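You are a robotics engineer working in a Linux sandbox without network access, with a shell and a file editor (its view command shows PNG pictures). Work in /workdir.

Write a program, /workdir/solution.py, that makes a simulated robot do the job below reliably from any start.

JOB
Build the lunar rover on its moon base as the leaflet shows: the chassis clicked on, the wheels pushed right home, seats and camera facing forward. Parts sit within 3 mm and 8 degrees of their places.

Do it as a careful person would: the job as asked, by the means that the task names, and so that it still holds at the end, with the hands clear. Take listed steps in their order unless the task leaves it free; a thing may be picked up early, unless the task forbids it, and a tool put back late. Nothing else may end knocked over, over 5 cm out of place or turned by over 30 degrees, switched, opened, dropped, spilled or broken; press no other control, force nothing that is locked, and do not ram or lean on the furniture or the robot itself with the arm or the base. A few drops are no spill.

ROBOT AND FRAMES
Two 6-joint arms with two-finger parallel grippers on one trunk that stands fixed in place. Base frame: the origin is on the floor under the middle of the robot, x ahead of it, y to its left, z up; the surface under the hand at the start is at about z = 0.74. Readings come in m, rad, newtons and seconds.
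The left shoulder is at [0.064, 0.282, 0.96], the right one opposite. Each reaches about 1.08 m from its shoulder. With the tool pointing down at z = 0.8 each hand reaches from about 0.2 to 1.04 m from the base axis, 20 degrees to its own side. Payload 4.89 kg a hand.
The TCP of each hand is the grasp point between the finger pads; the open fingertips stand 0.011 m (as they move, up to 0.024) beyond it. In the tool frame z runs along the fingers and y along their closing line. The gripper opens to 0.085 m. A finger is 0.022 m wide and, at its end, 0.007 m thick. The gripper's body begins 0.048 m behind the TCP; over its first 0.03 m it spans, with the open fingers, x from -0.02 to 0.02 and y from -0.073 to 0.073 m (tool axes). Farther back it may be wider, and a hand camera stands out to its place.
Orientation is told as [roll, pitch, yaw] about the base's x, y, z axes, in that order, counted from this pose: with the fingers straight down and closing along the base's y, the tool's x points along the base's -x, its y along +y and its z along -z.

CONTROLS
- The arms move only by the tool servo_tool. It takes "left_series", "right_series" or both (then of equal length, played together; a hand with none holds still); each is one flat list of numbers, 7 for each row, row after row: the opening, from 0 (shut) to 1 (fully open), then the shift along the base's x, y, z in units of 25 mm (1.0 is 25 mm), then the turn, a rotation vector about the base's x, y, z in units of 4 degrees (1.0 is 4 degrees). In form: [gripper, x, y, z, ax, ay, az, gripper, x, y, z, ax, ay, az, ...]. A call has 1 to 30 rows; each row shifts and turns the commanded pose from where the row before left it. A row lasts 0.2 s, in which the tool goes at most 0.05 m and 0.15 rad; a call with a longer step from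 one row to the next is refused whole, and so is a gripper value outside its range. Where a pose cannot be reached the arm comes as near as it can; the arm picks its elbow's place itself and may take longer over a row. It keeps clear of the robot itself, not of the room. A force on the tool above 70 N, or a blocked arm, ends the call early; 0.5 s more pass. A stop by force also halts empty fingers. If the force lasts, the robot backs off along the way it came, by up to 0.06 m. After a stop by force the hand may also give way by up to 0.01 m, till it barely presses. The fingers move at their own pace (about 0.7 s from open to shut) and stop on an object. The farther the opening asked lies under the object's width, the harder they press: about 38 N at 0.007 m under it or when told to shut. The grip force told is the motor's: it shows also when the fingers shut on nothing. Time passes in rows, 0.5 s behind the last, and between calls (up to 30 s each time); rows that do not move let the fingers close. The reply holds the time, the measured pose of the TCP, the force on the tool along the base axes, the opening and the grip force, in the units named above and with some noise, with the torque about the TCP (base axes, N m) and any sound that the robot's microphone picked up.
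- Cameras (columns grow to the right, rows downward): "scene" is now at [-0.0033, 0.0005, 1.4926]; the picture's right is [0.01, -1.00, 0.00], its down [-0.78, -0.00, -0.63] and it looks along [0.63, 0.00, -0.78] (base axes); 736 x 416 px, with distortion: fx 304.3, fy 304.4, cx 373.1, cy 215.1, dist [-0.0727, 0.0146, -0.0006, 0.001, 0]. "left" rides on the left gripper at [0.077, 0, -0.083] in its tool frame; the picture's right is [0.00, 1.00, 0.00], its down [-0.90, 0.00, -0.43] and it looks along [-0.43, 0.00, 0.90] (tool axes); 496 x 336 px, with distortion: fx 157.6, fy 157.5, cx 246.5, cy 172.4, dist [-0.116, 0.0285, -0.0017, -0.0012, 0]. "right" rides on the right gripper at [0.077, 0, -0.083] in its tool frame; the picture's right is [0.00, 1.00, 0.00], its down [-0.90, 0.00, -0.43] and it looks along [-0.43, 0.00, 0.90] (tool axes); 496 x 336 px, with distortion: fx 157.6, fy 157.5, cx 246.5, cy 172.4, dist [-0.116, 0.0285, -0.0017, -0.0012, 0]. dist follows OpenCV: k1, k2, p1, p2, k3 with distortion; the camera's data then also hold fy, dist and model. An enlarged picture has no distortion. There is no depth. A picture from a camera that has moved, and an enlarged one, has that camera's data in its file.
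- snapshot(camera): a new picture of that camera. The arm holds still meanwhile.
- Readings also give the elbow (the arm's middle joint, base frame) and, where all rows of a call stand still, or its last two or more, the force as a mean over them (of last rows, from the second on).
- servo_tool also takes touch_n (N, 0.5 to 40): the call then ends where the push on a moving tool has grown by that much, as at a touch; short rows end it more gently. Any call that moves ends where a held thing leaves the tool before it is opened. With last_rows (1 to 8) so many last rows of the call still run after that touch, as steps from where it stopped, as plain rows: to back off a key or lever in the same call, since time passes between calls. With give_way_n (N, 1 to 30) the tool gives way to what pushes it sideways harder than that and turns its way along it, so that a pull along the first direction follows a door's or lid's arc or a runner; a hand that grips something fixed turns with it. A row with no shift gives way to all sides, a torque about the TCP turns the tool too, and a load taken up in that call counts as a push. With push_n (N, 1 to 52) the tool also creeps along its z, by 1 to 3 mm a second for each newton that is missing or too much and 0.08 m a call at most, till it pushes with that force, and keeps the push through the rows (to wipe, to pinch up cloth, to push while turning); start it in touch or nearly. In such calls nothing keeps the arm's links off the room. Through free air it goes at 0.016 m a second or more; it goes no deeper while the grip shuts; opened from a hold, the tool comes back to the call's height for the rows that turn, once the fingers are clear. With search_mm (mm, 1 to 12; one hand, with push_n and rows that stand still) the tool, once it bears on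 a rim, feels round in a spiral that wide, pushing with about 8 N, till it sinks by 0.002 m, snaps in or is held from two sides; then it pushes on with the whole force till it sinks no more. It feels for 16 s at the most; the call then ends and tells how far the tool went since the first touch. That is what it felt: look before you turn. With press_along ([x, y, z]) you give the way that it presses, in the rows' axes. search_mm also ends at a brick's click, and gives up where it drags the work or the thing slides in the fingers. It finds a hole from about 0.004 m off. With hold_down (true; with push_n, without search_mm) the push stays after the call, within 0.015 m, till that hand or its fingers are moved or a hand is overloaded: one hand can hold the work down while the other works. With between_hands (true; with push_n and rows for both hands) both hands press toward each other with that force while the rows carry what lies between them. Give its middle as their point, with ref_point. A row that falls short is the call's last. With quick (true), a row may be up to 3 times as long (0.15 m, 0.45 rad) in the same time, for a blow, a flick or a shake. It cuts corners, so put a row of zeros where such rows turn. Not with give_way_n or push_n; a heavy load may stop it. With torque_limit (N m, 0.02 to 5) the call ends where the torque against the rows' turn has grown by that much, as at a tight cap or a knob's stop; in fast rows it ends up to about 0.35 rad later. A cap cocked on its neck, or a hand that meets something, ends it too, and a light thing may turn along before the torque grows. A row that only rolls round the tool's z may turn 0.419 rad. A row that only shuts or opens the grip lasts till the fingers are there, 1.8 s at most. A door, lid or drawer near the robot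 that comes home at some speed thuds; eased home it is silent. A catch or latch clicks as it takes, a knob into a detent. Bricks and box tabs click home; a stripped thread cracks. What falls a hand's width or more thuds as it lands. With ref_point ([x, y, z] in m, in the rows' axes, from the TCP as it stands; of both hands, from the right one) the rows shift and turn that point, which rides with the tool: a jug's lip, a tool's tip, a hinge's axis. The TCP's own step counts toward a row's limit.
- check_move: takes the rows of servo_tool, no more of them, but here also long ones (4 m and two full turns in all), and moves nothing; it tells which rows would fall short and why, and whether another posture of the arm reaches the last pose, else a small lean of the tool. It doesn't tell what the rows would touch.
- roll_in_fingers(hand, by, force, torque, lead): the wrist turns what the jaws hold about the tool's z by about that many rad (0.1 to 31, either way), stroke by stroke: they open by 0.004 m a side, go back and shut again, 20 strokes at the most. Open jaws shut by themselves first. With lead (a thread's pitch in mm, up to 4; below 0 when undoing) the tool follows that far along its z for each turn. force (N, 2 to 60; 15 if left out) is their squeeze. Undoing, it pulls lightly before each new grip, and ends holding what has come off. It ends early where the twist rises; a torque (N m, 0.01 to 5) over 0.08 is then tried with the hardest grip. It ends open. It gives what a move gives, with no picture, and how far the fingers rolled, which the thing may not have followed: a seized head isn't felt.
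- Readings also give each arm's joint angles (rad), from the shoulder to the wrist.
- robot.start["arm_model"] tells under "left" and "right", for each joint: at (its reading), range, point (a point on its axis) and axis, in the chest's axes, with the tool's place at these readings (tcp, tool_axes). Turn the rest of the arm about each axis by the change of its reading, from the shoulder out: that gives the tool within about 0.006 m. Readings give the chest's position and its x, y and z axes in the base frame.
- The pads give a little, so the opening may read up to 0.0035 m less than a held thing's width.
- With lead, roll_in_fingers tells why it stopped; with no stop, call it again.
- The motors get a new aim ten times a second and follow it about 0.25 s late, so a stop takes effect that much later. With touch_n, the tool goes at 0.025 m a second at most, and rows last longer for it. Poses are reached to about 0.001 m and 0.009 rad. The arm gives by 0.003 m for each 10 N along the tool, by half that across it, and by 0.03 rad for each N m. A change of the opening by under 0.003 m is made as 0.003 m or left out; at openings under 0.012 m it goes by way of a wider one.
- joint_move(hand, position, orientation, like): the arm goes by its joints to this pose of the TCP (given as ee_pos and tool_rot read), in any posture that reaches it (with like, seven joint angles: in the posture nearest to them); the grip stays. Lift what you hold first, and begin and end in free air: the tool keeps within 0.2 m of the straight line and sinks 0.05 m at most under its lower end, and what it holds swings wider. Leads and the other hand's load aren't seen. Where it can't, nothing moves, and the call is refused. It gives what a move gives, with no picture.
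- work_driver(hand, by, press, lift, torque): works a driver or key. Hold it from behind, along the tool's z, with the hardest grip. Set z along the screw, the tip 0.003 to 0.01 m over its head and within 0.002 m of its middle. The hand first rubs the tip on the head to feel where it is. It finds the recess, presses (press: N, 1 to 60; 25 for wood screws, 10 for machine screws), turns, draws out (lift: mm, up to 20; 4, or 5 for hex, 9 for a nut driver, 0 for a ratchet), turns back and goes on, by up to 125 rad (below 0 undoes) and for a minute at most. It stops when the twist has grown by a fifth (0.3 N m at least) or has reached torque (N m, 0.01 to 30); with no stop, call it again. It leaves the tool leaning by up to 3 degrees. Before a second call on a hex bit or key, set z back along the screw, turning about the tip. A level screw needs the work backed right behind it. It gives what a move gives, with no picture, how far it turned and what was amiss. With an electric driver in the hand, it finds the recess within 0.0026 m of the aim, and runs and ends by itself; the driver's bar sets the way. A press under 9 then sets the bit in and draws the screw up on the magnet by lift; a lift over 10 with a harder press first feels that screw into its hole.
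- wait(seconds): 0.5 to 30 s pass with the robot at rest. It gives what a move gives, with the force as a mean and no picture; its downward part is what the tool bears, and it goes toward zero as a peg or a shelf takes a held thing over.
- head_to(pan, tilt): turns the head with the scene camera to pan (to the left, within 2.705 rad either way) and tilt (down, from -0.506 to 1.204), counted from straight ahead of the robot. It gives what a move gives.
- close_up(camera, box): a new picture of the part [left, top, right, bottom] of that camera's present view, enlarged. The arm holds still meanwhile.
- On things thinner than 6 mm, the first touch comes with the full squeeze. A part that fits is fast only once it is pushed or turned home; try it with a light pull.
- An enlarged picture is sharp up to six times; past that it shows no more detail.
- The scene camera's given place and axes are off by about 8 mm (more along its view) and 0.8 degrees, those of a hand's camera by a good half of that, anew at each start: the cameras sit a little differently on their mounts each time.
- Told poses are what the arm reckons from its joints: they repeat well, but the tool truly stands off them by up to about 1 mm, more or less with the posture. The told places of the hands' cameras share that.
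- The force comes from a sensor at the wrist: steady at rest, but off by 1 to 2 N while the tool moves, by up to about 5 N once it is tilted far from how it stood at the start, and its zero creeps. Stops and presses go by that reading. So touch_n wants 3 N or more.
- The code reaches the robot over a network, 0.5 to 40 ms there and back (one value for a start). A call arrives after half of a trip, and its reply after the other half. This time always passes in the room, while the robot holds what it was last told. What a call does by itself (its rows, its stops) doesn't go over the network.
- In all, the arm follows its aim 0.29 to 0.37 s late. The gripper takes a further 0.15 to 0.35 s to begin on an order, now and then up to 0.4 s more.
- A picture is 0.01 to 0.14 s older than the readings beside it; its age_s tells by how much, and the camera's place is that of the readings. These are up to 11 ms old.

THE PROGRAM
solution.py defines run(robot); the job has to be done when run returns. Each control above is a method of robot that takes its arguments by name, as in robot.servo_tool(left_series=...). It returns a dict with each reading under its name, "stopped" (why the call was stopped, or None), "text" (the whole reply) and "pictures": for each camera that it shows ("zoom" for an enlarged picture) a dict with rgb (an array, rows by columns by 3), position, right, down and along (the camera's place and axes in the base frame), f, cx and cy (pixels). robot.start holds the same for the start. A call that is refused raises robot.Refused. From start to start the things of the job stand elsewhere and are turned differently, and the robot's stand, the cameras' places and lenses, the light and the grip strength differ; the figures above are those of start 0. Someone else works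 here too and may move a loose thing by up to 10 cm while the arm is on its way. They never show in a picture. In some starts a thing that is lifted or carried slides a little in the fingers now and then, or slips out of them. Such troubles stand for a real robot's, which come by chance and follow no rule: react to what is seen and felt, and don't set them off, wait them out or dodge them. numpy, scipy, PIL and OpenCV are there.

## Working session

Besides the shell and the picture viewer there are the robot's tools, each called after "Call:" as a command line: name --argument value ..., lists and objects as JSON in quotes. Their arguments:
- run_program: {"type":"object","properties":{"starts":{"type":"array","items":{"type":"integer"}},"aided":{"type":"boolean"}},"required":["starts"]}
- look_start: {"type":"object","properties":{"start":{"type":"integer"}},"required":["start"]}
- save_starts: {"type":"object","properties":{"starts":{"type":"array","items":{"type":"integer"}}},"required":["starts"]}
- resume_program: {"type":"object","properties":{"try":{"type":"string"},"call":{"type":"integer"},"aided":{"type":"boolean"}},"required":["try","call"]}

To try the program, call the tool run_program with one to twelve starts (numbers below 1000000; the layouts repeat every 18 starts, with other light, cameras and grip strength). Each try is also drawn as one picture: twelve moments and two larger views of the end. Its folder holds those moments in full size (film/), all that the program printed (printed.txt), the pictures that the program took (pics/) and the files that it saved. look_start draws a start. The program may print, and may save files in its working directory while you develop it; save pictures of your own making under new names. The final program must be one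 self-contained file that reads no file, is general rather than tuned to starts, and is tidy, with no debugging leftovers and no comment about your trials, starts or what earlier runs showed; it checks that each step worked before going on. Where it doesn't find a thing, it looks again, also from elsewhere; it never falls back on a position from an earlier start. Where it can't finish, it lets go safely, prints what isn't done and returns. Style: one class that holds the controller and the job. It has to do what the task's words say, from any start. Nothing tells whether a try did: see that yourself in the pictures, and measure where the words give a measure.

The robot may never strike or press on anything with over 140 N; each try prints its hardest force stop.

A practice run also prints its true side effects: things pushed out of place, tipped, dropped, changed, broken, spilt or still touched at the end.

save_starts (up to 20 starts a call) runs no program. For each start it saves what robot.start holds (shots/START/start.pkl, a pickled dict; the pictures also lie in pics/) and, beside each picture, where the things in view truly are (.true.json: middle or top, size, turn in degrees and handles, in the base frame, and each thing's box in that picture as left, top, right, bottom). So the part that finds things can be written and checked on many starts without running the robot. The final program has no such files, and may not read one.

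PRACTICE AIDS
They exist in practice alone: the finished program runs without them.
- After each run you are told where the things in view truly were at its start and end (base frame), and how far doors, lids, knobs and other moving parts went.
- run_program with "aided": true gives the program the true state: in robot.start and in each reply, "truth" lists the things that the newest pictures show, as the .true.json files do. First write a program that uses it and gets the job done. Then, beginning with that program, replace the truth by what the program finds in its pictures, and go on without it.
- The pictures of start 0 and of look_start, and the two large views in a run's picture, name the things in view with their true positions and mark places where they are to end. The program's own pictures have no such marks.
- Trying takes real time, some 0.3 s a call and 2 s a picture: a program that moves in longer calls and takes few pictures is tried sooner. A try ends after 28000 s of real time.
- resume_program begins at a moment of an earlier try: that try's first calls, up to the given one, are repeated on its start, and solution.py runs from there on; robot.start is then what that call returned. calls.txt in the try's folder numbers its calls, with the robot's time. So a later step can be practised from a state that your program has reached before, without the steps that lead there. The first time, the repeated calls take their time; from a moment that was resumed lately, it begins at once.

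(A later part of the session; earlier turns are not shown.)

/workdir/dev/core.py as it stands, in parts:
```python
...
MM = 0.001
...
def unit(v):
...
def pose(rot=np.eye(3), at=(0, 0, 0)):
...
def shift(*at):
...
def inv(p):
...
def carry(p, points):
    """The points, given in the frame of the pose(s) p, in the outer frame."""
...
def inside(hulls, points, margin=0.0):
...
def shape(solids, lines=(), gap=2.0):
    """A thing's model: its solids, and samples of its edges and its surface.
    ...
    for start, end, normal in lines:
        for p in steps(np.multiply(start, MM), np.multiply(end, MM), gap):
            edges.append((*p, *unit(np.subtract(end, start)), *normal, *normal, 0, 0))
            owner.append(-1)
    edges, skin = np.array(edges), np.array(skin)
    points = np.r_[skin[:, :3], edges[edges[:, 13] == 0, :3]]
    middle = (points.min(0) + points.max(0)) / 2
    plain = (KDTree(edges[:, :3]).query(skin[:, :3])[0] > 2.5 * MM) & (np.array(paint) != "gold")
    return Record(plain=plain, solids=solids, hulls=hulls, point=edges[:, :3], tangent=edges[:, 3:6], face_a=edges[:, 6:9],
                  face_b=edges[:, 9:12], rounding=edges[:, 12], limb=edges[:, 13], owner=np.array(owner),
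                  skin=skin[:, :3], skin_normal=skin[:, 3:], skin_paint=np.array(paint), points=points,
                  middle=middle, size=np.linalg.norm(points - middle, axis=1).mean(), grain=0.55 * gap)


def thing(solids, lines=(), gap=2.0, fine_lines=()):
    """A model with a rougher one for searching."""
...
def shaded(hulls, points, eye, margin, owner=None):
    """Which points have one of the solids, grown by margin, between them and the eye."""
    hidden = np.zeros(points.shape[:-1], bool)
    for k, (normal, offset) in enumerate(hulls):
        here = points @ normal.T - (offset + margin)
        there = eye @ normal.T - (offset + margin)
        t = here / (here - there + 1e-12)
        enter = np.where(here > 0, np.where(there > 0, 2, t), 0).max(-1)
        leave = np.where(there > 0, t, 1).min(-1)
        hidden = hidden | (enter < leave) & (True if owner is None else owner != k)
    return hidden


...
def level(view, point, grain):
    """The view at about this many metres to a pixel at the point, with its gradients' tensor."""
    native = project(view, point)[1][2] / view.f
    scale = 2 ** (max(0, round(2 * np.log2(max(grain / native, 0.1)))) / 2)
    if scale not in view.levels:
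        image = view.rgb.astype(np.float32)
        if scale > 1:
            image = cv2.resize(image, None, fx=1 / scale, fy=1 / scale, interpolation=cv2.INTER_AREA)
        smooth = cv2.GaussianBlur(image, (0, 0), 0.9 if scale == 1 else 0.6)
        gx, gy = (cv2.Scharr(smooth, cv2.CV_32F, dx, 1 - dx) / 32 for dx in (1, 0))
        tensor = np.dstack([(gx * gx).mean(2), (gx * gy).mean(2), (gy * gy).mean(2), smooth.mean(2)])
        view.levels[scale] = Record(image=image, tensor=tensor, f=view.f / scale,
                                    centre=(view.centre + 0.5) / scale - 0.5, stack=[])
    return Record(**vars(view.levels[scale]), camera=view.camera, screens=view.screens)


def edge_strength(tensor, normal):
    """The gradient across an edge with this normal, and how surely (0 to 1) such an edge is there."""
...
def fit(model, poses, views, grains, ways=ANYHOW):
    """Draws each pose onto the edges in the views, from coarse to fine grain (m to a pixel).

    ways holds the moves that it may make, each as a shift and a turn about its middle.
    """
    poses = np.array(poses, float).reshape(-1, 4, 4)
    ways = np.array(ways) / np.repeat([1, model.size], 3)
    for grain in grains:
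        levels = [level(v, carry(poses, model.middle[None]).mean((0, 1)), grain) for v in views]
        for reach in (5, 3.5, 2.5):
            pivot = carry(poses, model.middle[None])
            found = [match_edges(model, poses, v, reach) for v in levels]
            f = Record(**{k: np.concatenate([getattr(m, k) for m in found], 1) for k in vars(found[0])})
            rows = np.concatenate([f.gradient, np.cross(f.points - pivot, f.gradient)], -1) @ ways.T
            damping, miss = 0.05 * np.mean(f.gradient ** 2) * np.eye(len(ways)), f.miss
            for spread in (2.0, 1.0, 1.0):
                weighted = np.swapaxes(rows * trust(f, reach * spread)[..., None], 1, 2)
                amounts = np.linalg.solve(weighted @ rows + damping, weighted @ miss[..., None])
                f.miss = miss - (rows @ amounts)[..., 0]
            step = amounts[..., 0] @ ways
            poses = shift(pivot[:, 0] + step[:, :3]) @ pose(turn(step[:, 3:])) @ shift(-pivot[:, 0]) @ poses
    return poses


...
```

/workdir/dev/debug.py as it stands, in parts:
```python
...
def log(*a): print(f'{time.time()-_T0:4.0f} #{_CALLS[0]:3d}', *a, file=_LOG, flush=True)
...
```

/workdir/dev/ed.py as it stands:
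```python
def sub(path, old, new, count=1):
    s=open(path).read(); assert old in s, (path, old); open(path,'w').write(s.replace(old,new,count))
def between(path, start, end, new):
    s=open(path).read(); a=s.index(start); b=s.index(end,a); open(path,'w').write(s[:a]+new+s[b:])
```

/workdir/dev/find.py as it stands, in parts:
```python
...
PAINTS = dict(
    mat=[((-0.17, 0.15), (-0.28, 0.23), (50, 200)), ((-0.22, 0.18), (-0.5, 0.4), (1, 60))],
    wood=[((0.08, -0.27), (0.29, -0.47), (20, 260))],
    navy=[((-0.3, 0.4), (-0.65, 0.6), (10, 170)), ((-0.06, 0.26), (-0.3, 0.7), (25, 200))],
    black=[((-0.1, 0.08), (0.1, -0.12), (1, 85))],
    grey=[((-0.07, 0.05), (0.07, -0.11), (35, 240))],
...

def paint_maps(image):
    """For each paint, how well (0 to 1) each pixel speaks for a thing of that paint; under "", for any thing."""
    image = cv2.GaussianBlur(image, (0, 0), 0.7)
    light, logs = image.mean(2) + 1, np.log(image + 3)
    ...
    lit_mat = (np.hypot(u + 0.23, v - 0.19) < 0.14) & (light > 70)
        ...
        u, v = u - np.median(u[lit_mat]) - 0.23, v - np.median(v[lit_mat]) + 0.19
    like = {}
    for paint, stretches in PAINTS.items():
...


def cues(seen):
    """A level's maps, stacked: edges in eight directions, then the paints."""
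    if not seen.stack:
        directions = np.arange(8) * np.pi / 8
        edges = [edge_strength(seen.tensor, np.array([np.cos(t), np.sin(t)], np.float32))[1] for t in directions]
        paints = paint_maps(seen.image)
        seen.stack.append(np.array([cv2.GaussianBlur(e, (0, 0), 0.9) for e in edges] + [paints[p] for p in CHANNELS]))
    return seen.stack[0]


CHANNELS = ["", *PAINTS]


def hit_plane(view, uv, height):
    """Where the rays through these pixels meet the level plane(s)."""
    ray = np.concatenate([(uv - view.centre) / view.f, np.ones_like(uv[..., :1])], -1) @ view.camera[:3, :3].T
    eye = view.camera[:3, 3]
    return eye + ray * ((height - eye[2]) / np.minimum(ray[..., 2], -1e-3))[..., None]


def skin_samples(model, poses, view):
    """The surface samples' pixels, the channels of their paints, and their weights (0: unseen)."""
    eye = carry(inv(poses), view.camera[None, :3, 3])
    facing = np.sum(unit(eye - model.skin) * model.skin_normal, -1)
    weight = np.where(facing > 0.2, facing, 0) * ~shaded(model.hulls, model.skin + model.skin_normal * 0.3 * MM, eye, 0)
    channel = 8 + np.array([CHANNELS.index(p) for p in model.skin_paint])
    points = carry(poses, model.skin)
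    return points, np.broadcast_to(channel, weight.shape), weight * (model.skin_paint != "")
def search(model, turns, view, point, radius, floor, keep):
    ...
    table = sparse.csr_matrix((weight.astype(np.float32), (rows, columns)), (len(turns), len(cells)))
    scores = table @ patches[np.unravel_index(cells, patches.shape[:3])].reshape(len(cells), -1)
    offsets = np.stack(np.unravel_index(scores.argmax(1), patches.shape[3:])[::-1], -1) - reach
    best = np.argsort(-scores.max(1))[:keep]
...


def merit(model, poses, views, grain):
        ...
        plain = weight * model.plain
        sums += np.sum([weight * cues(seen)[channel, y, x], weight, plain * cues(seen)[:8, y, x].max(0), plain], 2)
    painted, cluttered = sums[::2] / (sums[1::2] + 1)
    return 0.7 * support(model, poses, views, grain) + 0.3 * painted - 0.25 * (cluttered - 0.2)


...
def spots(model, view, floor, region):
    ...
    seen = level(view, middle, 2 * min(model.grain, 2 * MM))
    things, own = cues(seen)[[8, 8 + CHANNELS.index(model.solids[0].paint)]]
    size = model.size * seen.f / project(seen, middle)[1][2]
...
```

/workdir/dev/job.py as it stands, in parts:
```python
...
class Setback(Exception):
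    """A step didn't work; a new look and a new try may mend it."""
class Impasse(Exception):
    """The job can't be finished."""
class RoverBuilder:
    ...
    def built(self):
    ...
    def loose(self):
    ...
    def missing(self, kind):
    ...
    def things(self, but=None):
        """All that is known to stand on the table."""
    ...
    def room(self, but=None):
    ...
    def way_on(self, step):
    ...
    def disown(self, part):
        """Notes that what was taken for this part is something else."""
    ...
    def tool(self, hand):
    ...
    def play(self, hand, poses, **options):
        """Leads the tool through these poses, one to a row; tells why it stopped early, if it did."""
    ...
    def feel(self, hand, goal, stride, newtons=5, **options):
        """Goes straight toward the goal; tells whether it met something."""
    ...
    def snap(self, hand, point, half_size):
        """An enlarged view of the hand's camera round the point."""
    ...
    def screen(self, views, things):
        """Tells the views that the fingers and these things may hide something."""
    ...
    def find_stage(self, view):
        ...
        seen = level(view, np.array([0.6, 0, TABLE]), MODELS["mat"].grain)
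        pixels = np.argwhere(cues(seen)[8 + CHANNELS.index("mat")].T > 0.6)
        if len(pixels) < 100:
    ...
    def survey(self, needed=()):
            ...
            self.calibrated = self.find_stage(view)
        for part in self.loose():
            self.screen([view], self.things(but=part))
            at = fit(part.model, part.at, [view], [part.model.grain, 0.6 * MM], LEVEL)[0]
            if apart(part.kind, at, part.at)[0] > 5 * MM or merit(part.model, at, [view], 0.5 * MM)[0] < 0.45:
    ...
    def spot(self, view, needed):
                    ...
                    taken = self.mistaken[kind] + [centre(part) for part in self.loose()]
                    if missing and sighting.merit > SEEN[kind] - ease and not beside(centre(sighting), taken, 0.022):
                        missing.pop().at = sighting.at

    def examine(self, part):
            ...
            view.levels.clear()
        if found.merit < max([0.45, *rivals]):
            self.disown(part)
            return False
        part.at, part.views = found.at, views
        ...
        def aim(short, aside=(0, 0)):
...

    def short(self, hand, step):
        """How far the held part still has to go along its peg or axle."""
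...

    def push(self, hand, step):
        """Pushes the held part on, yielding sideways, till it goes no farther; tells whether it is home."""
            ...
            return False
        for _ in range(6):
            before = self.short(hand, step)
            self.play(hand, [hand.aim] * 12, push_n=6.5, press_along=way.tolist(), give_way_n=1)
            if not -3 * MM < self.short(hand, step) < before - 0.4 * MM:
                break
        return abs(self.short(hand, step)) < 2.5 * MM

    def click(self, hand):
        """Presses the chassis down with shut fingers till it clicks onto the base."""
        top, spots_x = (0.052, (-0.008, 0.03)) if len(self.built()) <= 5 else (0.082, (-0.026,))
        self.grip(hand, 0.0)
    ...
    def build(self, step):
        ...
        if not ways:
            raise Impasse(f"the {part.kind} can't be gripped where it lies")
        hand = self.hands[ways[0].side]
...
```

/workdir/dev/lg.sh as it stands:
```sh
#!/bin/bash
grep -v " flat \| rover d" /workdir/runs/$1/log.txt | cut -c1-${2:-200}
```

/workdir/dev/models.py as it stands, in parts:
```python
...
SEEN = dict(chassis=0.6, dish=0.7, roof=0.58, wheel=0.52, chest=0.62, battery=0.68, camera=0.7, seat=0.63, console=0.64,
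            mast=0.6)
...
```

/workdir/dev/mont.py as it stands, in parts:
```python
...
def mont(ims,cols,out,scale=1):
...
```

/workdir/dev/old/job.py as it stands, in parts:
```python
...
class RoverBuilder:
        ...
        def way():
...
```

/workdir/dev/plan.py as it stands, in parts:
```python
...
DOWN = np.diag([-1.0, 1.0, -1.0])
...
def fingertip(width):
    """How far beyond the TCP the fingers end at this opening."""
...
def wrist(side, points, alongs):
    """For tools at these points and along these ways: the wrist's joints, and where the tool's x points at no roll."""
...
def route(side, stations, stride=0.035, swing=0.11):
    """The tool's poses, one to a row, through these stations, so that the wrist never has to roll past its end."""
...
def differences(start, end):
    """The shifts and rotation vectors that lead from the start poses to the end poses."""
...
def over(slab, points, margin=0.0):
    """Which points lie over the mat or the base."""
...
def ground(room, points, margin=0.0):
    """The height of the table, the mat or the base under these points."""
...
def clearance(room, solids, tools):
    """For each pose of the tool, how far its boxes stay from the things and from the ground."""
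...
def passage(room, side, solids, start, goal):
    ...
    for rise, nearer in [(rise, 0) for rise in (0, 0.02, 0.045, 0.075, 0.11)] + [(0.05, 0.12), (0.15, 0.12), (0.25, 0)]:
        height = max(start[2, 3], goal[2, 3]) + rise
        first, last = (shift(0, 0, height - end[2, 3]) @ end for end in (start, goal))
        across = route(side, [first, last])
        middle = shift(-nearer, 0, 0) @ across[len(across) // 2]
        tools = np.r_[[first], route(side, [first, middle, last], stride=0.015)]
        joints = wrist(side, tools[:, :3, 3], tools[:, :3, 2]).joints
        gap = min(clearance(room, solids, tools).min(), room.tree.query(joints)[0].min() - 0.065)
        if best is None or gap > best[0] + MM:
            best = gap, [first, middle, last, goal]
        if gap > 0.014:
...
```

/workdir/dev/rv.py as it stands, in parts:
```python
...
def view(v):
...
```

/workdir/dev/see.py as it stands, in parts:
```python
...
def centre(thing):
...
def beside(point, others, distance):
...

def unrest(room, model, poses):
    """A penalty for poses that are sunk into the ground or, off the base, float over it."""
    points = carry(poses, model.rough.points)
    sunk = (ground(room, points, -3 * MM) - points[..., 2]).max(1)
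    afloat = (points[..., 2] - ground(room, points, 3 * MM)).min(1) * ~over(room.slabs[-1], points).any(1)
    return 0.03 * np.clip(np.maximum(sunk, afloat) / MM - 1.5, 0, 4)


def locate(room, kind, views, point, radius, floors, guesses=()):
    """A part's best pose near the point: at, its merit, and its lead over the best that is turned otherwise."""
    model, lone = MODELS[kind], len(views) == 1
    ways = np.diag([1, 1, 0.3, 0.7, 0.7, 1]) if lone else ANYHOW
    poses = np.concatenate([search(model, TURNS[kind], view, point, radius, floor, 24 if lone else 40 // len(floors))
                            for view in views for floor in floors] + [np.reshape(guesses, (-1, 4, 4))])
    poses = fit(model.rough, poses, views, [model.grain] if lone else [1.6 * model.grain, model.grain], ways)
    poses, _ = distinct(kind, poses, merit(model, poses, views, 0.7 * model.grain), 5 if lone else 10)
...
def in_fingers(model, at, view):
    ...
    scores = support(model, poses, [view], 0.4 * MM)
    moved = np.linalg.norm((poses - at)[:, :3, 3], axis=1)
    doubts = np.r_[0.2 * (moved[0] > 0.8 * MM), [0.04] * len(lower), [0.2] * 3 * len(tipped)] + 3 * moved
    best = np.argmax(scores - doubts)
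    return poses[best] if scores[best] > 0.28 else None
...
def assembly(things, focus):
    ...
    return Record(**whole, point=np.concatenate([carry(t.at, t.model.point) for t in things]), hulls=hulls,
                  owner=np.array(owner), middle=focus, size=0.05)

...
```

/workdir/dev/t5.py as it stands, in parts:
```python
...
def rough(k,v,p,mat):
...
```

```bash
cd /workdir/dev && cat mkexp.py e2.py
```

```text
"""python mkexp.py RUN CALL expfile : solution.py = controller restored from the recorded view at CALL + expfile's exp(me, hand)"""
import sys,pickle,glob,subprocess,numpy as np
run,call,name=sys.argv[1],int(sys.argv[2]),sys.argv[3]
V=pickle.load(open(glob.glob(f'/workdir/runs/{run}*')[0]+'/views.pkl','rb'))
v=[v for v in V if v['call']<=call][-1]
mounts={u['side']:(np.linalg.inv(u['told'])@u['camera']).tolist() for u in V if u['call']<=call}
eyes={u['side']:(np.linalg.inv(u['tool'])@u['told']).tolist() for u in V if u['call']<=call}
st=dict(side=v['side'],opening=float(v['opening']),load=v['load'],held=None if v['held'] is None else v['held'].tolist(),things=[(k,a.tolist(),b) for k,a,b in v['things']],mounts=mounts,eyes=eyes)
start=pickle.load(open(glob.glob('/workdir/shots/0/start.pkl')[0],'rb'))
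lens={n:{k:(np.asarray(x).tolist()) for k,x in p.items() if k!='rgb'}|dict(shape=p['rgb'].shape) for n,p in start['pictures'].items()}
open('_exp.py','w').write(f'''_ST={st!r}
_LENS={lens!r}
def run(robot):
    robot = _Robot(robot)
    robot.start = dict(robot.r.wait(seconds=0.5)); robot.start['pictures']={{n: dict(p, rgb=np.zeros(p['shape'],np.uint8)) for n,p in _LENS.items()}}
    me = RoverBuilder(robot); me.calibrated = me.clicked = True
    for s,h in me.hands.items(): h.mount=np.array(_ST['mounts'][s]); h.eye=np.array(_ST['eyes'][s]); h.opening=min(OPEN,me.now[h.name+'_width'])
    for k,a,b in _ST['things']:
        a=np.array(a)
        if k in('mat','base','leaflet'): setattr(me,k,Record(kind=k,model=MODELS[k],at=a))
        else:
            p=me.missing(k)[0]; p.at=a
            if b: p.step=min([s for s in STEPS if s.kind==k],key=lambda s:np.linalg.norm((me.base.at@s.home-a)[:3,3]))
    me.table = carry(me.mat.at, np.array([(x, y, -MAT) for x in (-0.56, 0.56) for y in (-0.22, 0.33)]))
    hand=me.hands[_ST['side']]; hand.opening=_ST['opening']
    if _ST['load']: hand.load=me.missing(_ST['load'])[0]; hand.held=np.array(_ST['held']); hand.load.at=me.tool(hand)@hand.held
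    try: exp(me,hand)
    finally: pickle.dump(_VIEWS, open('views.pkl', 'wb'))
'''+open(name+'.py').read())
subprocess.run(['python','build.py','debug','_exp'])
def exp(me,hand):
    RoverBuilder.play=RoverBuilder.play.__closure__[[type(c.cell_contents).__name__=='function' and c.cell_contents.__name__=='play' for c in RoverBuilder.play.__closure__].index(True)].cell_contents
    step=me.open_steps()[0]; R=me.base.at[:3,:3]; way=R@step.way
    start=hand.aim.copy()
    def rel(): return np.round((inv(me.base.at)@me.tool(hand)@hand.held-step.home)[:3,3]*1e3,1)
    def F(): return np.round(R.T@me.now[hand.name+'_ft_force'],1)
    u,v=(R[:,0],R[:,1]) if abs(way[2])>.5 else (R[:,0],R[:,2])
    def go(a,b):
        me.move(hand,shift(MM*(a*u+b*v))@start)
    def S2(): me.play(hand,[hand.aim]*12,push_n=6,press_along=way.tolist(),give_way_n=1)
    def S4(): me.play(hand,route(hand.side,[hand.aim,shift((me.short(hand,step)+5*MM)*way)@hand.aim],.6*MM),touch_n=7,give_way_n=1.5)
    for S in(S2,S4):
      for a,b in((0,0),(1.2,0),(0,-1.5),(-1,.5),(0,-2.5),(2.2,-1)):
        go(a,b); f0=F(); r0=rel(); t=me.now['t']; R0=me.tool(hand)
        me.feel(hand,shift((me.short(hand,step)+5*MM)*way)@hand.aim,1.2*MM,4.5); r1=rel(); f1=F()
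        for k in range(3):
            b4=me.short(hand,step)
            try: S()
            except me.robot.Refused as e: log('refused',e); break
            log(S.__name__,(a,b),r0,'->',r1,np.round(f1-f0,1),'->',rel(),np.round(F()-f0,1),'rot',np.round(np.degrees(differences(R0,me.tool(hand))[1]),1),f"{me.now['t']-t:.1f}s",me.now['stopped'] and me.now['stopped'][-50:])
            if b4-me.short(hand,step)<.4*MM: break
        me.draw_off(hand,step)
        me.move(hand,start); me.sight_load(hand)
```

```bash
cd /workdir/dev && cat > e3.py <<'E'
def exp(me,hand):
    def show(tag):
        print(tag, me.now['t'], 'tip', np.round((me.tool(hand)@shift(0,0,fingertip(hand.opening)))[:3,3]*1e3,1), 'F', me.now[hand.name+'_ft_force'], 'M', me.now[hand.name+'_ft_torque'], 'w', me.now[hand.name+'_width'], me.now['stopped'], me.now[hand.name+'_joint angles'], me.now[hand.name+'_elbow'])
    show('start')
    for k in range(3):
        me.feel(hand, hand.aim@shift(0,0,.008), 3*MM); show('feel')
        print(me.now['text'][-400:] if k==0 else '')
    p=(me.tool(hand)@shift(0,0,.01))[:3,3]
    me.snap(hand,p,.06)
    me.robot.snapshot(camera='scene'); me.robot.snapshot(camera=hand.name)
    o=me.hands[-hand.side]
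    me.robot.close_up(camera='scene', box=[373,100,553,220])
E
python mkexp.py 022_start84 114 e3
```

```text
1752 lines
```

Call:
resume_program --try "022_start84" --call 116

```text
start 84: the program ran to its end; ended at 250 s after 8 calls; force stops 0; side effects: rv panel is still touched; picture: runs/023_start84/film.png
truly, at the start (base frame, m): moon base middle [0.732, 0.094, 0.772], turned 170.0 degrees; rover wheel middle [0.597, -0.149, 0.772], turned -90.0 degrees; rover wheel middle [0.657, -0.149, 0.772], turned -90.0 degrees; rover wheel middle [0.597, -0.249, 0.772], turned -90.0 degrees; rover wheel middle [0.657, -0.249, 0.772], turned -90.0 degrees; rover seat middle [0.637, 0.474, 0.752], turned 172.0 degrees; rover seat middle [0.584, 0.449, 0.767], turned -165.0 degrees; control console middle [0.696, 0.31, 0.763], turned -55.0 degrees; sample chest middle [0.57, 0.342, 0.758], turned 149.0 degrees; rover camera middle [0.651, 0.246, 0.767], turned -84.0 degrees; battery block middle [0.565, 0.244, 0.763], turned 176.0 degrees; solar roof middle [0.689, -0.07, 0.755], turned -130.0 degrees; aerial mast middle [0.538, -0.328, 0.776], turned -172.0 degrees; aerial dish middle [0.836, -0.223, 0.763], turned 154.0 degrees; rover chassis middle [0.781, 0.417, 0.76], turned -173.0 degrees; rover board middle [0.712, 0.05, 0.748], turned -90.0 degrees
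truly, at the end (base frame, m): moon base middle [0.732, 0.094, 0.772], turned 170.0 degrees; rover wheel middle [0.597, -0.149, 0.772], turned -90.0 degrees; rover wheel middle [0.657, -0.149, 0.772], turned -90.0 degrees; rover wheel middle [0.597, -0.249, 0.772], turned -90.0 degrees; rover wheel middle [0.657, -0.249, 0.772], turned -90.0 degrees; rover seat middle [0.637, 0.474, 0.752], turned 172.0 degrees; rover seat middle [0.584, 0.449, 0.767], turned -165.0 degrees; sample chest middle [0.57, 0.342, 0.758], turned 149.0 degrees; rover camera middle [0.651, 0.246, 0.767], turned -84.0 degrees; battery block middle [0.565, 0.244, 0.763], turned 176.0 degrees; solar roof middle [0.689, -0.07, 0.755], turned -130.0 degrees; aerial mast middle [0.538, -0.328, 0.776], turned -172.0 degrees; aerial dish middle [0.836, -0.223, 0.763], turned 154.0 degrees; rover chassis middle [0.732, 0.094, 0.8], turned 170.0 degrees; rover board middle [0.712, 0.05, 0.748], turned -90.0 degrees; rover leaflet middle [1.025, 0.13, 0.873], turned -95.0 degrees
start 247.0 tip [ 657.8 -147.8  772.6] F [0.1, 2.8, 5.2] M [0.03, -0.12, -0.02] w 0.0559 None [0.368, 0.942, 0.0, 1.484, 2.793, 0.808, 0.513] [0.3779, 0.29, 1.2099]
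feel 248.0 tip [ 657.4 -148.8  773. ] F [-0.4, 4.0, 3.9] M [-0.05, -0.02, -0.01] w 0.0559 stopped in row 2 (left hand): the force on the tool changed by as much as was asked; the commanded pose now lies on the row's line, as far along as the tool got [0.37, 0.942, 0.0, 1.484, 2.793, 0.81, 0.517] [0.3781, 0.2888, 1.21]
679]
right_elbow: [-0.0621, -0.313, 1.3532]
left joints allow a turn about the tool's z of: [3.491, -2.443]
chest position: [-0.0001, -0.0, 0.9599]
chest axes: [[1.0, 0.0, 0.0], [0.0, 1.0, 0.0], [0.0, 0.0, 1.0]]
head pan, tilt: [0.0, 0.92]
stopped in row 2 (left hand): the force on the tool changed by as much as was asked; the commanded pose now lies on the row's line, as far along as the tool got
feel 249.0 tip [ 657.3 -148.9  773. ] F [-0.7, 3.6, 4.2] M [0.02, -0.05, 0.03] w 0.0559 stopped in row 2 (left hand): the force on the tool changed by as much as was asked; the commanded pose now lies on the row's line, as far along as the tool got [0.37, 0.942, 0.0, 1.484, 2.794, 0.81, 0.518] [0.3781, 0.2888, 1.21]

feel 250.1 tip [ 657.4 -148.7  773. ] F [-0.6, 3.5, 4.1] M [-0.01, -0.07, 0.02] w 0.0559 stopped in row 3 (left hand): the force on the tool changed by as much as was asked; the commanded pose now lies on the row's line, as far along as the tool got [0.37, 0.942, 0.0, 1.484, 2.793, 0.81, 0.517] [0.3781, 0.2888, 1.21]
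```

```bash
cd /workdir/runs/023_start84 && ls pics film; cd ../../dev; python - <<'E'
import glob,cv2,numpy as np
from mont import mont
fs=sorted(glob.glob('/workdir/runs/023_start84/pics/*.png'))[-4:]; print(fs)
mont([cv2.resize(cv2.imread(f)[...,::-1].copy(),(744,497),interpolation=cv2.INTER_CUBIC) for f in fs],2,'/tmp/o.png')
E
```

```text
film:
00_0s.png
01_23s.png
02_35s.png
03_53s.png
04_68s.png
05_96s.png
06_120s.png
07_145s.png
08_161s.png
09_196s.png
10_223s.png
11_250s.png

pics:
148_zoom.json
148_zoom.png
149_scene.json
149_scene.png
150_left.json
150_left.png
151_zoom.json
151_zoom.png
['/workdir/runs/023_start84/pics/148_zoom.png', '/workdir/runs/023_start84/pics/149_scene.png', '/workdir/runs/023_start84/pics/150_left.png', '/workdir/runs/023_start84/pics/151_zoom.png']
```

View /tmp/o.png

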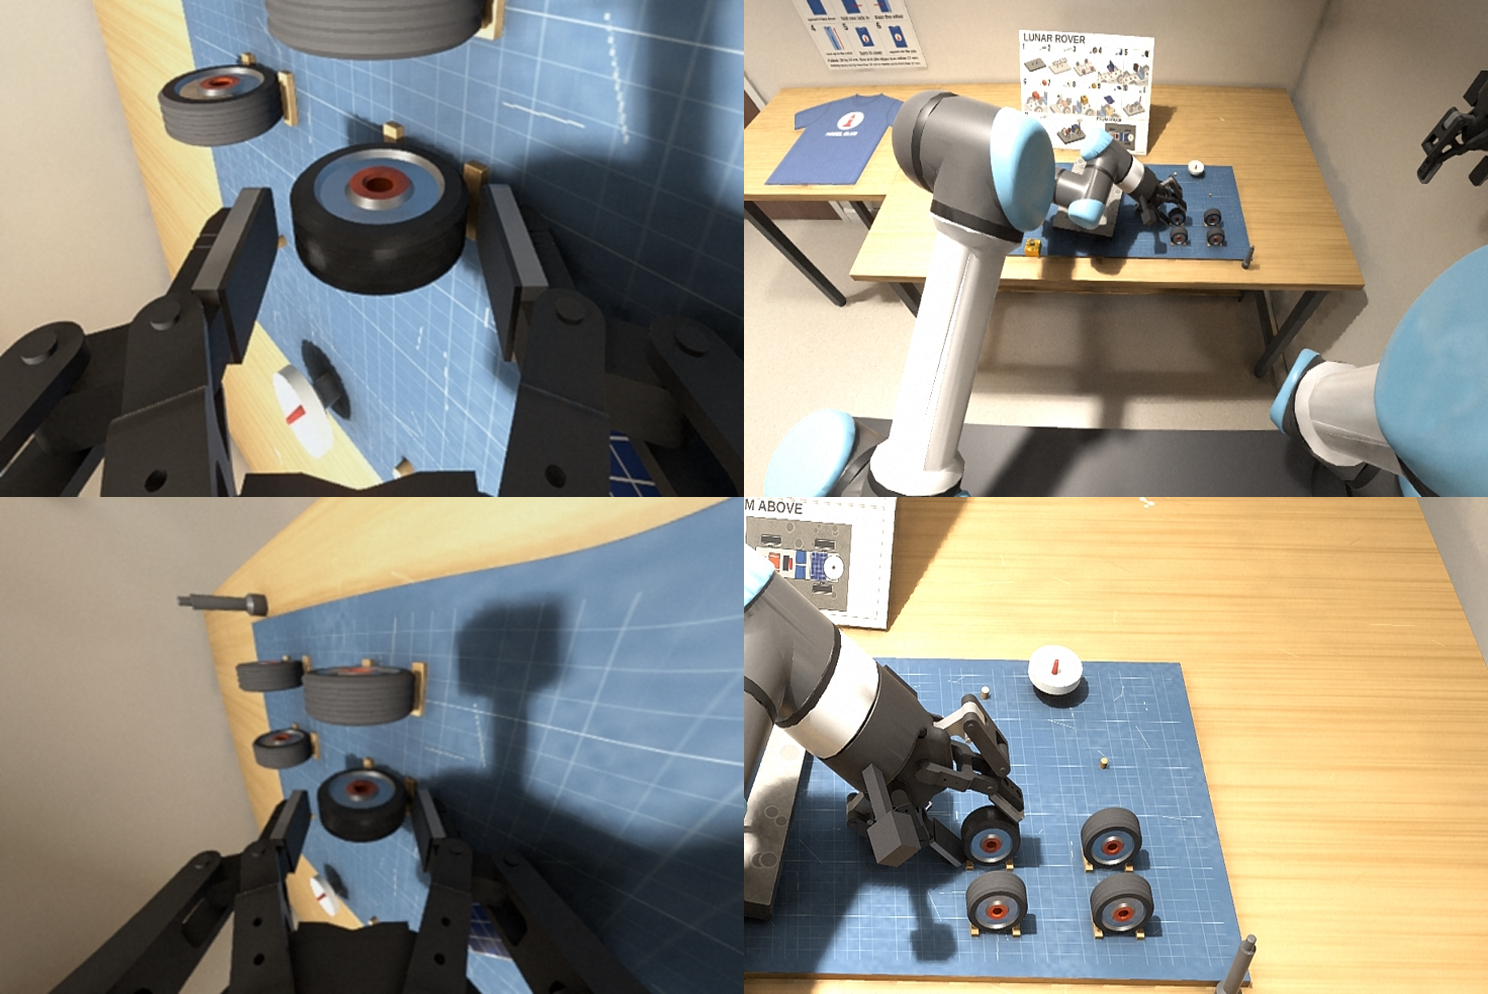

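```bash
cd /workdir/dev && mkdir -p old/v022 && cp core.py find.py models.py plan.py see.py job.py debug.py old/v022/ && cat > /tmp/e.py <<'E'
from ed import *
# --- spin of round parts
sub('core.py','''    return Record(plain=plain, solids=solids, hulls=hulls, point=edges[:, :3], tangent=edges[:, 3:6], face_a=edges[:, 6:9],
                  face_b=edges[:, 9:12], rounding=edges[:, 12], limb=edges[:, 13], owner=np.array(owner),
                  skin=skin[:, :3], skin_normal=skin[:, 3:], skin_paint=np.array(paint), points=points,
                  middle=middle, size=np.linalg.norm(points - middle, axis=1).mean(), grain=0.55 * gap)
''','''    return Record(solids=solids, hulls=hulls, round=all(solid.form == "drum" for solid in solids),
                  point=edges[:, :3], tangent=edges[:, 3:6], face_a=edges[:, 6:9], face_b=edges[:, 9:12],
                  rounding=edges[:, 12], limb=edges[:, 13], owner=np.array(owner),
                  skin=skin[:, :3], skin_normal=skin[:, 3:], skin_paint=np.array(paint), plain=plain, points=points,
                  middle=middle, size=np.linalg.norm(points - middle, axis=1).mean(), grain=0.55 * gap)
''')
sub('core.py','''    ways holds the moves that it may make, each as a shift and a turn about its middle.
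''','''    ways holds the moves that it may make, each as a shift and a turn about its middle. Round things don't spin.
''')
sub('core.py','''            step = amounts[..., 0] @ ways
''','''            step, axis = amounts[..., 0] @ ways, poses[:, :3, 2] * model.round
            step[:, 3:] -= axis * np.sum(axis * step[:, 3:], 1, keepdims=True)
''')
sub('see.py','owner=np.array(owner), middle=focus, size=0.05)','owner=np.array(owner), middle=focus, size=0.05, round=False)')
# --- memory
sub('core.py','''        here = points @ normal.T - (offset + margin)
        there = eye @ normal.T - (offset + margin)
''','''        here, there = (np.float32(ends) @ np.float32(normal.T) - np.float32(offset + margin) for ends in (points, eye))
''')
between('core.py','''        image = view.rgb.astype(np.float32)
        if scale > 1:''','''        view.levels[scale] =''','''        image = cv2.resize(view.rgb, None, fx=1 / scale, fy=1 / scale, interpolation=cv2.INTER_AREA)
        tensor = np.zeros((4, *image.shape[:2]), np.float32)
        for colour in cv2.split(image):
            smooth = cv2.GaussianBlur(np.float32(colour), (0, 0), 0.9 if scale == 1 else 0.6)
            gx, gy = (cv2.Scharr(smooth, cv2.CV_32F, dx, 1 - dx) / 32 for dx in (1, 0))
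            for layer, (a, b) in zip(tensor, ((gx, gx), (gx, gy), (gy, gy), (smooth, 1))):
                layer += a * b / 3
''')
sub('core.py','Record(image=image, tensor=tensor, f=view.f / scale,','Record(image=image, tensor=cv2.merge(list(tensor)), f=view.f / scale,')
between('find.py','def paint_maps(image):','    like = {}','''CHANNELS = ["", *PAINTS]


def tints(image):
    """Each pixel's tint, freed of the camera's colour cast where the mat shows it, and its brightness."""
    red, green, blue = (cv2.GaussianBlur(np.float32(colour), (0, 0), 0.7) + 3 for colour in cv2.split(image))
    u, v, light = np.log(red / green), np.log(blue / green), (red + green + blue) / 3 - 2
    lit_mat = (np.hypot(u + 0.23, v - 0.19) < 0.14) & (light > 70)
    if lit_mat.mean() > 0.04:
        u, v = u - np.median(u[lit_mat]) - 0.23, v - np.median(v[lit_mat]) + 0.19
    return u, v, light


def paint_maps(u, v, light):
    """For each paint, how well (0 to 1) each pixel speaks for a thing of that paint; under "", for any thing."""
    spread = 0.055 + 1.5 / light
''')
between('find.py','def cues(seen):','def hit_plane(','''def cues(seen):
    """A level's maps (0 to 255), stacked: edges in eight directions, then the paints."""
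    if not seen.stack:
        stack, colours = np.zeros((8 + len(CHANNELS), *seen.image.shape[:2]), np.uint8), tints(seen.image)
        for k, t in enumerate(np.arange(8) * np.pi / 8):
            sureness = edge_strength(seen.tensor, np.float32([np.cos(t), np.sin(t)]))[1]
            stack[k] = 255 * np.minimum(cv2.GaussianBlur(sureness, (0, 0), 0.9), 1)
        for top in range(0, len(seen.image), 64):
            paints = paint_maps(*(layer[top:top + 64] for layer in colours))
            stack[8:, top:top + 64] = [255 * paints[paint] for paint in CHANNELS]
        seen.stack.append(stack)
    return seen.stack[0]


''')
sub('find.py','''    scores = table @ patches[np.unravel_index(cells, patches.shape[:3])].reshape(len(cells), -1)
''','''    cells = np.unravel_index(cells, patches.shape[:3])
    scores = np.hstack([table @ patches[..., line, :][cells] for line in range(2 * reach + 1)])
''')
sub('find.py','''        sums += np.sum([weight * cues(seen)[channel, y, x], weight, plain * cues(seen)[:8, y, x].max(0), plain], 2)
''','''        paint, clutter = cues(seen)[channel, y, x] / 255, cues(seen)[:8, y, x].max(0) / 255
        sums += np.sum([weight * paint, weight, plain * clutter, plain], 2)
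''')
sub('find.py','things, own = cues(seen)[[8, 8 + CHANNELS.index(model.solids[0].paint)]]','things, own = cues(seen)[[8, 8 + CHANNELS.index(model.solids[0].paint)]] / np.float32(255)')
sub('job.py','CHANNELS.index("mat")].T > 0.6)','CHANNELS.index("mat")].T > 150)')
E
PYTHONPATH=. python /tmp/e.py && sed -n 14,24p find.py && python t25.py search,fit,merit,spots,level && python t25.py outline,cues,skin_samples
```

```text
    red=[((0.5, -0.05), (1.2, -0.25), (20, 260))],
)


CHANNELS = ["", *PAINTS]


def tints(image):
    """Each pixel's tint, freed of the camera's colour cast where the mat shows it, and its brightness."""
    red, green, blue = (cv2.GaussianBlur(np.float32(colour), (0, 0), 0.7) + 3 for colour in cv2.split(image))
    u, v, light = np.log(red / green), np.log(blue / green), (red + green + blue) / 3 - 2
py 12
import 85 85
stage 164 214 (1103, 2594, 3) {11.313708498984761: ((97, 229, 4), 1), 4.0: ((276, 648, 4), 1), 8.0: ((138, 324, 4), 1), 1.4142135623730951: ((780, 1834, 4), 0), 2.8284271247461903: ((390, 917, 4), 0)}
spot 323 368 {11.313708498984761: ((97, 229, 4), 1), 4.0: ((276, 648, 4), 1), 8.0: ((138, 324, 4), 1), 1.4142135623730951: ((780, 1834, 4), 1), 2.8284271247461903: ((390, 917, 4), 1), 5.656854249492381: ((195, 459, 4), 1), 2.0: ((552, 1297, 4), 1), 1.0: ((1103, 2594, 4), 0)} 170
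{'level': 143, 'search': 106, 'fit': 72, 'merit': 143, 'spots': 8} {'level': 0.2604024410247803, 'search': 6.151767253875732, 'fit': 4.769104242324829, 'merit': 4.813239336013794, 'spots': 0.21475625038146973}
py 12
import 86 86
stage 163 213 (1103, 2594, 3) {11.313708498984761: ((97, 229, 4), 1), 4.0: ((276, 648, 4), 1), 8.0: ((138, 324, 4), 1), 1.4142135623730951: ((780, 1834, 4), 0), 2.8284271247461903: ((390, 917, 4), 0)}
spot 322 356 {11.313708498984761: ((97, 229, 4), 1), 4.0: ((276, 648, 4), 1), 8.0: ((138, 324, 4), 1), 1.4142135623730951: ((780, 1834, 4), 1), 2.8284271247461903: ((390, 917, 4), 1), 5.656854249492381: ((195, 459, 4), 1), 2.0: ((552, 1297, 4), 1), 1.0: ((1103, 2594, 4), 0)} 170
{'cues': 82, 'outline': 53, 'skin_samples': 17} {'cues': 0.4443793296813965, 'outline': 2.9536750316619873, 'skin_samples': 1.4427006244659424}
```

```bash
cd /workdir/dev && cat > /tmp/e.py <<'E'
from ed import *
sub('core.py','tensor = np.zeros((4, *image.shape[:2]), np.float32)','tensor = np.zeros((*image.shape[:2], 4), np.float32)')
sub('core.py','''            for layer, (a, b) in zip(tensor, ((gx, gx), (gx, gy), (gy, gy), (smooth, 1))):
                layer += a * b / 3''','''            for k, (a, b) in enumerate(((gx, gx), (gx, gy), (gy, gy), (smooth, 1))):
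                tensor[..., k] += a * b / 3''')
sub('core.py','tensor=cv2.merge(list(tensor))','tensor=tensor')
sub('find.py',''')


CHANNELS = ["", *PAINTS]''',''')
CHANNELS = ["", *PAINTS]''')
# --- in the fingers
between('see.py','''    moved = np.linalg.norm((poses - at)[:, :3, 3], axis=1)''','''    best = np.argmax(scores - doubts)''','''    middles = carry(np.r_[poses, [at]], model.middle[None])[:, 0]
    moves, sight = middles[:-1] - middles[-1], unit(middles[-1] - view.camera[:3, 3])
    moved, turned = np.linalg.norm(moves, axis=1), np.degrees(np.linalg.norm(differences(at, poses)[1], axis=1))
    doubts = 0.2 + 40 * np.maximum(np.abs(moves @ sight) - 1.5 * MM, 0) + 0.015 * np.maximum(turned - 7, 0)
    doubts[:1 + len(lower)] = [0.2 * (moved[0] > 0.8 * MM)] + [0.04] * len(lower)
    doubts += 3 * moved
''')
# --- overlap with known things
between('see.py','def unrest(','def locate(','''def unrest(room, model, poses):
    """A penalty for poses that are sunk into the ground or, off the base, float over it."""
    points = carry(poses, model.rough.points)
    sunk = (ground(room, points, -3 * MM) - points[..., 2]).max(1)
    afloat = (points[..., 2] - ground(room, points, 3 * MM)).min(1) * ~over(room.slabs[-1], points).any(1)
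    return 0.03 * np.clip(np.maximum(sunk, afloat) / MM - 1.5, 0, 4)


def clashes(sighting, things):
    """Whether a good deal of what was sighted would lie within these things."""
    points = carry(sighting.at, sighting.model.rough.points)
    return sum(inside(t.model.hulls, carry(inv(t.at), points), MM).mean() for t in things) > 0.25


''')
sub('job.py','''                    if missing and sighting.merit > SEEN[kind] - ease and not beside(centre(sighting), taken, 0.022):
                        missing.pop().at = sighting.at
''','''                    vacant = not beside(centre(sighting), taken, 0.022) and not clashes(sighting, self.built())
                    if missing and vacant and sighting.merit > SEEN[kind] - ease:
                        missing.pop().at = sighting.at
''')
sub('job.py','''        for part in self.loose():
            self.screen([view], self.things(but=part))
''','''        for part in (part for part in self.loose() if not over(self.base, centre(part))):
            self.screen([view], self.things(but=part))
''')
sub('job.py','if found.merit < max([0.45, *rivals]):','if found.merit < max([0.45, *rivals]) or clashes(found, self.built()):')
sub('job.py','''            raise Impasse(f"the {part.kind} can't be gripped where it lies")''','''            self.disown(part)
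            raise Setback(f"the {part.kind} can't be gripped where it lies")''')
# --- push
between('job.py','''        for _ in range(6):
            before = self.short(hand, step)''','''    def click(''','''        for _ in range(6):
            before = self.short(hand, step)
            self.play(hand, [hand.aim] * 12, push_n=6.5, press_along=way.tolist(), give_way_n=1)
            if np.linalg.norm(np.cross(self.offset(hand, step), way)) > 6 * MM:
                return False
            if not -3 * MM < self.short(hand, step) < before - 0.4 * MM:
                break
        return abs(self.short(hand, step)) < 2.5 * MM

''')
between('job.py','''    def short(self, hand, step):''','''    def push(''','''    def offset(self, hand, step):
        """The way from the held part to its home."""
        return (self.base.at @ step.home - self.tool(hand) @ hand.held)[:3, 3]

    def short(self, hand, step):
        """How far the held part still has to go along its peg or axle."""
        return self.offset(hand, step) @ self.way_on(step)

''')
# --- passage within reach
between('plan.py','''        height = max(start[2, 3], goal[2, 3]) + rise''','''        if best is None or gap''','''        height = max(start[2, 3], goal[2, 3]) + rise
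        first, last = (shift(0, 0, min(height - end[2, 3], 0.1 + rise)) @ end for end in (start, goal))
        across = route(side, [first, last])
        middle = shift(-nearer, 0, 0) @ across[len(across) // 2]
        tools = np.r_[[first], route(side, [first, middle, last], stride=0.015)]
        arm = wrist(side, tools[:, :3, 3], tools[:, :3, 2])
        gap = min(clearance(room, solids, tools).min(), room.tree.query(arm.joints)[0].min() - 0.065,
                  0.81 - arm.stretch.max())
''')
E
PYTHONPATH=. python /tmp/e.py && python t23.py 022_start80 022_start83 022_start84 022_start86 022_start88 019_start5 019_start6 2>&1 | tail -50
python - <<'E'
from job import *
# stretch at the failing park
T=pose(DOWN,(0.732,-0.05,1.15)); print(wrist(1,T[:3,3],T[:3,2]).stretch)
for z in (1.0,1.05,1.1): T=pose(DOWN,(0.732,-0.05,z)); print(z,wrist(1,T[:3,3],T[:3,2]).stretch)
E
```

```text
022_start80 65 chassis * d [ 0.   0.1 -1.2] r [-0. -0. -0.] 0.71/0.75/0.79
022_start80 294 console * d [ 0.5 -0.1 -0.4] r [-0.   2.4 -0.3] 0.56/0.60/0.85
022_start83 73 chassis * d [-0.  -0.1  2.6] r [ 0. -0.  0.] 0.56/0.77/0.78
022_start83 379 chest * d [-1.  -0.   3.6] r [-0. -0. -0.] 0.53/0.68/0.84
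022_start83 406 camera * d [ 0.  -0.3 -0.7] r [0. 0. 0.] 0.41/0.49/0.65
022_start83 506 mast  d [-0.3  0.1 -0.2] r [-0.  0. -0.] 0.49/0.53/0.58
022_start83 528 dish * d [ 0.6  1.4 -1.5] r [-6.9 -0.6 -0. ] 0.45/0.45/0.71
022_start84 472 chest * d [ 0.3 -0.   1.3] r [ 0. -0.  0.] 0.83/0.80/0.85
022_start84 504 camera * d [ 1.8 -0.  -1.7] r [-0.3  1.3 -0.9] 0.45/0.45/0.75
022_start84 561 roof * d [0.8 0.1 3.4] r [-0.1 -2.6  0.3] 0.62/0.55/0.78
022_start84 619 dish * d [ 0.3  1.1 -1.1] r [-4.  -1.   0.6] 0.52/0.53/0.85
022_start86 250 seat * d [0.  0.8 0. ] r [-0. -0.  0.] 0.84/0.84/0.90
022_start86 296 seat * d [-0.7  0.2 -0.5] r [-0. -0.  0.] 0.72/0.54/0.76
022_start86 384 camera * d [-0.1 -0.3 -0.1] r [-0.  0. -0.] 0.43/0.44/0.65
022_start86 388 camera  d [0.  0.3 0. ] r [-0.  0. -0.] 0.48/0.47/0.70
022_start86 393 camera  d [0.1 0.1 0. ] r [ 0. -0.  0.] 0.45/0.46/0.65
022_start86 460 camera  d [-0.1  0.4 -0.1] r [ 0.  0. -0.] 0.45/0.45/0.73
022_start88 381 console * d [0.9 0.  0.9] r [-0. -0. -0.] 0.78/0.81/0.85
022_start88 481 battery * d [-0.7 -0.1  2.7] r [0. 0. 0.] 0.53/0.56/0.69
022_start88 485 battery  d [ 0.7  0.1 -1.4] r [-0.6 -2.6  0.3] 0.57/0.54/0.79
022_start88 564 dish * d [ 0.4  0.9 -1. ] r [-4.2 -0.8  0. ] 0.49/0.52/0.71
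019_start5 205 wheel * d [ 0.2 -0.3  3.1] r [ 0.   1.5 -0.5] 0.76/0.58/0.89
019_start5 313 seat * d [1.1 0.  0.9] r [-0.4  0.  -0.9] 0.82/0.71/0.87
019_start5 438 camera  d [-0.1  0.1 -0.1] r [0. 0. 0.] 0.49/0.51/0.64
019_start5 497 roof * d [-0.  -0.   3.7] r [-0. -0.  0.] 0.64/0.60/0.71
019_start5 526 mast  d [-0.3 -0.2 -0.2] r [ 0. -0.  0.] 0.42/0.43/0.48
0.8312325315920729
1.0 0.7640991569010966
1.05 0.7839308142795298
1.1 0.8063792665842585
```

```bash
cd /workdir/dev && ./lg.sh 022_start86 150 | sed -n '/STEP camera/,/STEP battery/p' | sed 's/\[[-0-9.e]*, [-0-9.e]*, [-0-9.e]*\] 1//' | head -80; python rv.py 022_start86 381,384,388,460 1.6
```

```text
 890 #365 STEP camera
 897 #369  locate camera n2 m0.73 lead0.28 T0 [537.7  151.8  767.43] err [-0.3 -0.2  0.4] 3.2s
 901 #369  locate dish n2 m0.37 lead0.02 T39 [536.73 110.1  754.97] err [ -5.3 522.   -1.9] 3.5s
 909 #373  locate battery n2 m0.81 lead0.16 T0 [471.27 156.3  763.1 ] err [-0.7  0.3  0.3] 1.6s
 910 #373  plan camera side1 ax1 c-0.1 tilt 0/0 0.9s
 913 #376  realign d[0.7 0.1 0.1] s0.69 err [ 0.5 -0.1  0.1]
 918 #381  realign d[-0. -0. -0.] s0.52 err [ 0.6 -0.4  0.1]
 919 #382  took camera w19.9 f17.3
 924 #385  held d[ 3.   0.2 -3.3] r3.4 sup 0.43/0.44/0.66 err [0.  2.5 3.1]
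 933 #389  held d[ 0.1 -0.   0. ] r-0.0 sup 0.68/0.68/0.69 err [-0.1  2.8  3.3]
 938 #391   contact 4.5 [-85.4   0.3  22.6] F [0.2 0.1 3.1]
 942 #392   contact 6.5  [-85.4   0.4  22.5] F [-0.  -0.5  6.2]
 943 #394  held d[-0. -0. -0.] r-0.0 sup 0.68/0.68/0.64 err [-0.   2.5  3.6]
 952 #397   contact 4.5 [-84.    0.8  22.3] F [ 0.3 -0.2  3.1]
 956 #398   contact 6.5  [-83.6   0.6  22.4] F [ 0.4 -0.6  6.1]
 958 #401  held d[-0.2 -0.1 -0.1] r-0.0 sup 0.62/0.53/0.66 err [-0.4  2.3  2.8]
 966 #404   contact 4.5 [-89.1   0.6  14.6] F [-0.1 -0.5  2.3]
 969 #405   contact 6.5  [-89.1   0.5  14.5] F [-0.5  0.6  5.9]
 973 #408  held d[-0.  0. -0.] r0.0 sup 0.58/0.58/0.62 err [-0.2  2.5  2.7]
 981 #412   contact 4.5 [-87.1  -1.7  22.1] F [-3.2  0.9  2.5]
 986 #413   contact 6.5  [-87.4  -1.6  22.1] F [-1.9  1.1  6.1]
 988 #416  held d[-0.  0. -0.] r0.0 sup 0.54/0.55/0.66 err [-0.1  2.2  2.9]
 998 #420   contact 4.5 [-86.3   1.4  21.1] F [-2.2  1.4  3.3]
1002 #421   contact 6.5  [-86.7   1.6  20.8] F [-0.6 -0.3  7.1]
1005 #424  held d[-0.3  0.  -0.2] r-0.0 sup 0.62/0.59/0.72 err [-0.1  1.6  2.9]
1011 #426   contact 4.5 [-84.4  -1.6  22.5] F [0.  0.6 1.9]
1016 #427   contact 6.5  [-84.2  -1.4  22.4] F [0.1 0.1 6.1]
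1018 #430  held d[-0.1 -0.  -0.1] r0.0 sup 0.59/0.52/0.68 err [-0.1  2.1  2.5]
1026 #433   contact 4.5 [-88.4   1.8  21.3] F [ 1.  -0.3  1.9]
1030 #434   contact 6.5  [-88.3   1.7  21. ] F [ 0.4 -1.3  5.9]
1032 #437  held d[ 0.1 -0.   0.1] r-0.0 sup 0.60/0.61/0.69 err [0.1 2.5 2.9]
1041 #441   contact 4.5 [-82.6   1.4  22.4] F [-0.2  0.4  2.8]
1045 #442   contact 6.5  [-82.4   1.7  22.3] F [-0.4 -0.4  6.2]
1048 #445  held d[-0.1  0.  -0.1] r0.0 sup 0.67/0.65/0.67 err [-0.4  2.2  2.5]
1056 #449   contact 4.5 [-87.8  -0.8  21.2] F [1.1 3.2 2. ]
1059 #450   contact 6.5  [-87.7  -0.1  18.3] F [1.2 1.7 1. ]
1063 #451   contact 6.5  [-87.4   0.4  14.6] F [-0.3  1.1  7.7]
1067 #452   contact 6.5  [-87.3   0.4  14.7] F [-0.5 -0.7  8.4]
1070 #455  held d[0. 0. 0.] r-0.0 sup 0.59/0.60/0.65 err [-0.1  1.7  2.8]
1076 #457   contact 4.5 [-81.5   0.7  22.3] F [0.5 1.  1.7]
1079 #458   contact 6.5  [-81.3   0.8  22.2] F [-0.1 -0.2  5.5]
1082 #461  held d[ 0.   0.1 -0. ] r-0.0 sup 0.53/0.52/0.73 err [-0.3  2.   2.3]
1089 #464   contact 4.5 [-89.8   0.7  21.7] F [3.6 0.3 2.5]
1093 #465   contact 6.5  [-89.1   0.7  21.1] F [1.8 0.4 6.4]
1098 #466   contact 6.5  [-88.6   0.4  20.4] F [2.2 0.6 6.1]
1102 #467   contact 6.5  [-87.7   0.2  14.7] F [0.  0.1 1.3]
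1107 #468   contact 6.5  [-87.9   0.7  14.4] F [ 0.1 -1.2  5.6]
1111 #473  in_place camera n1 True [0.6  0.58 0.58 0.58 0.28 0.23]
1111 #473 STEP battery
```

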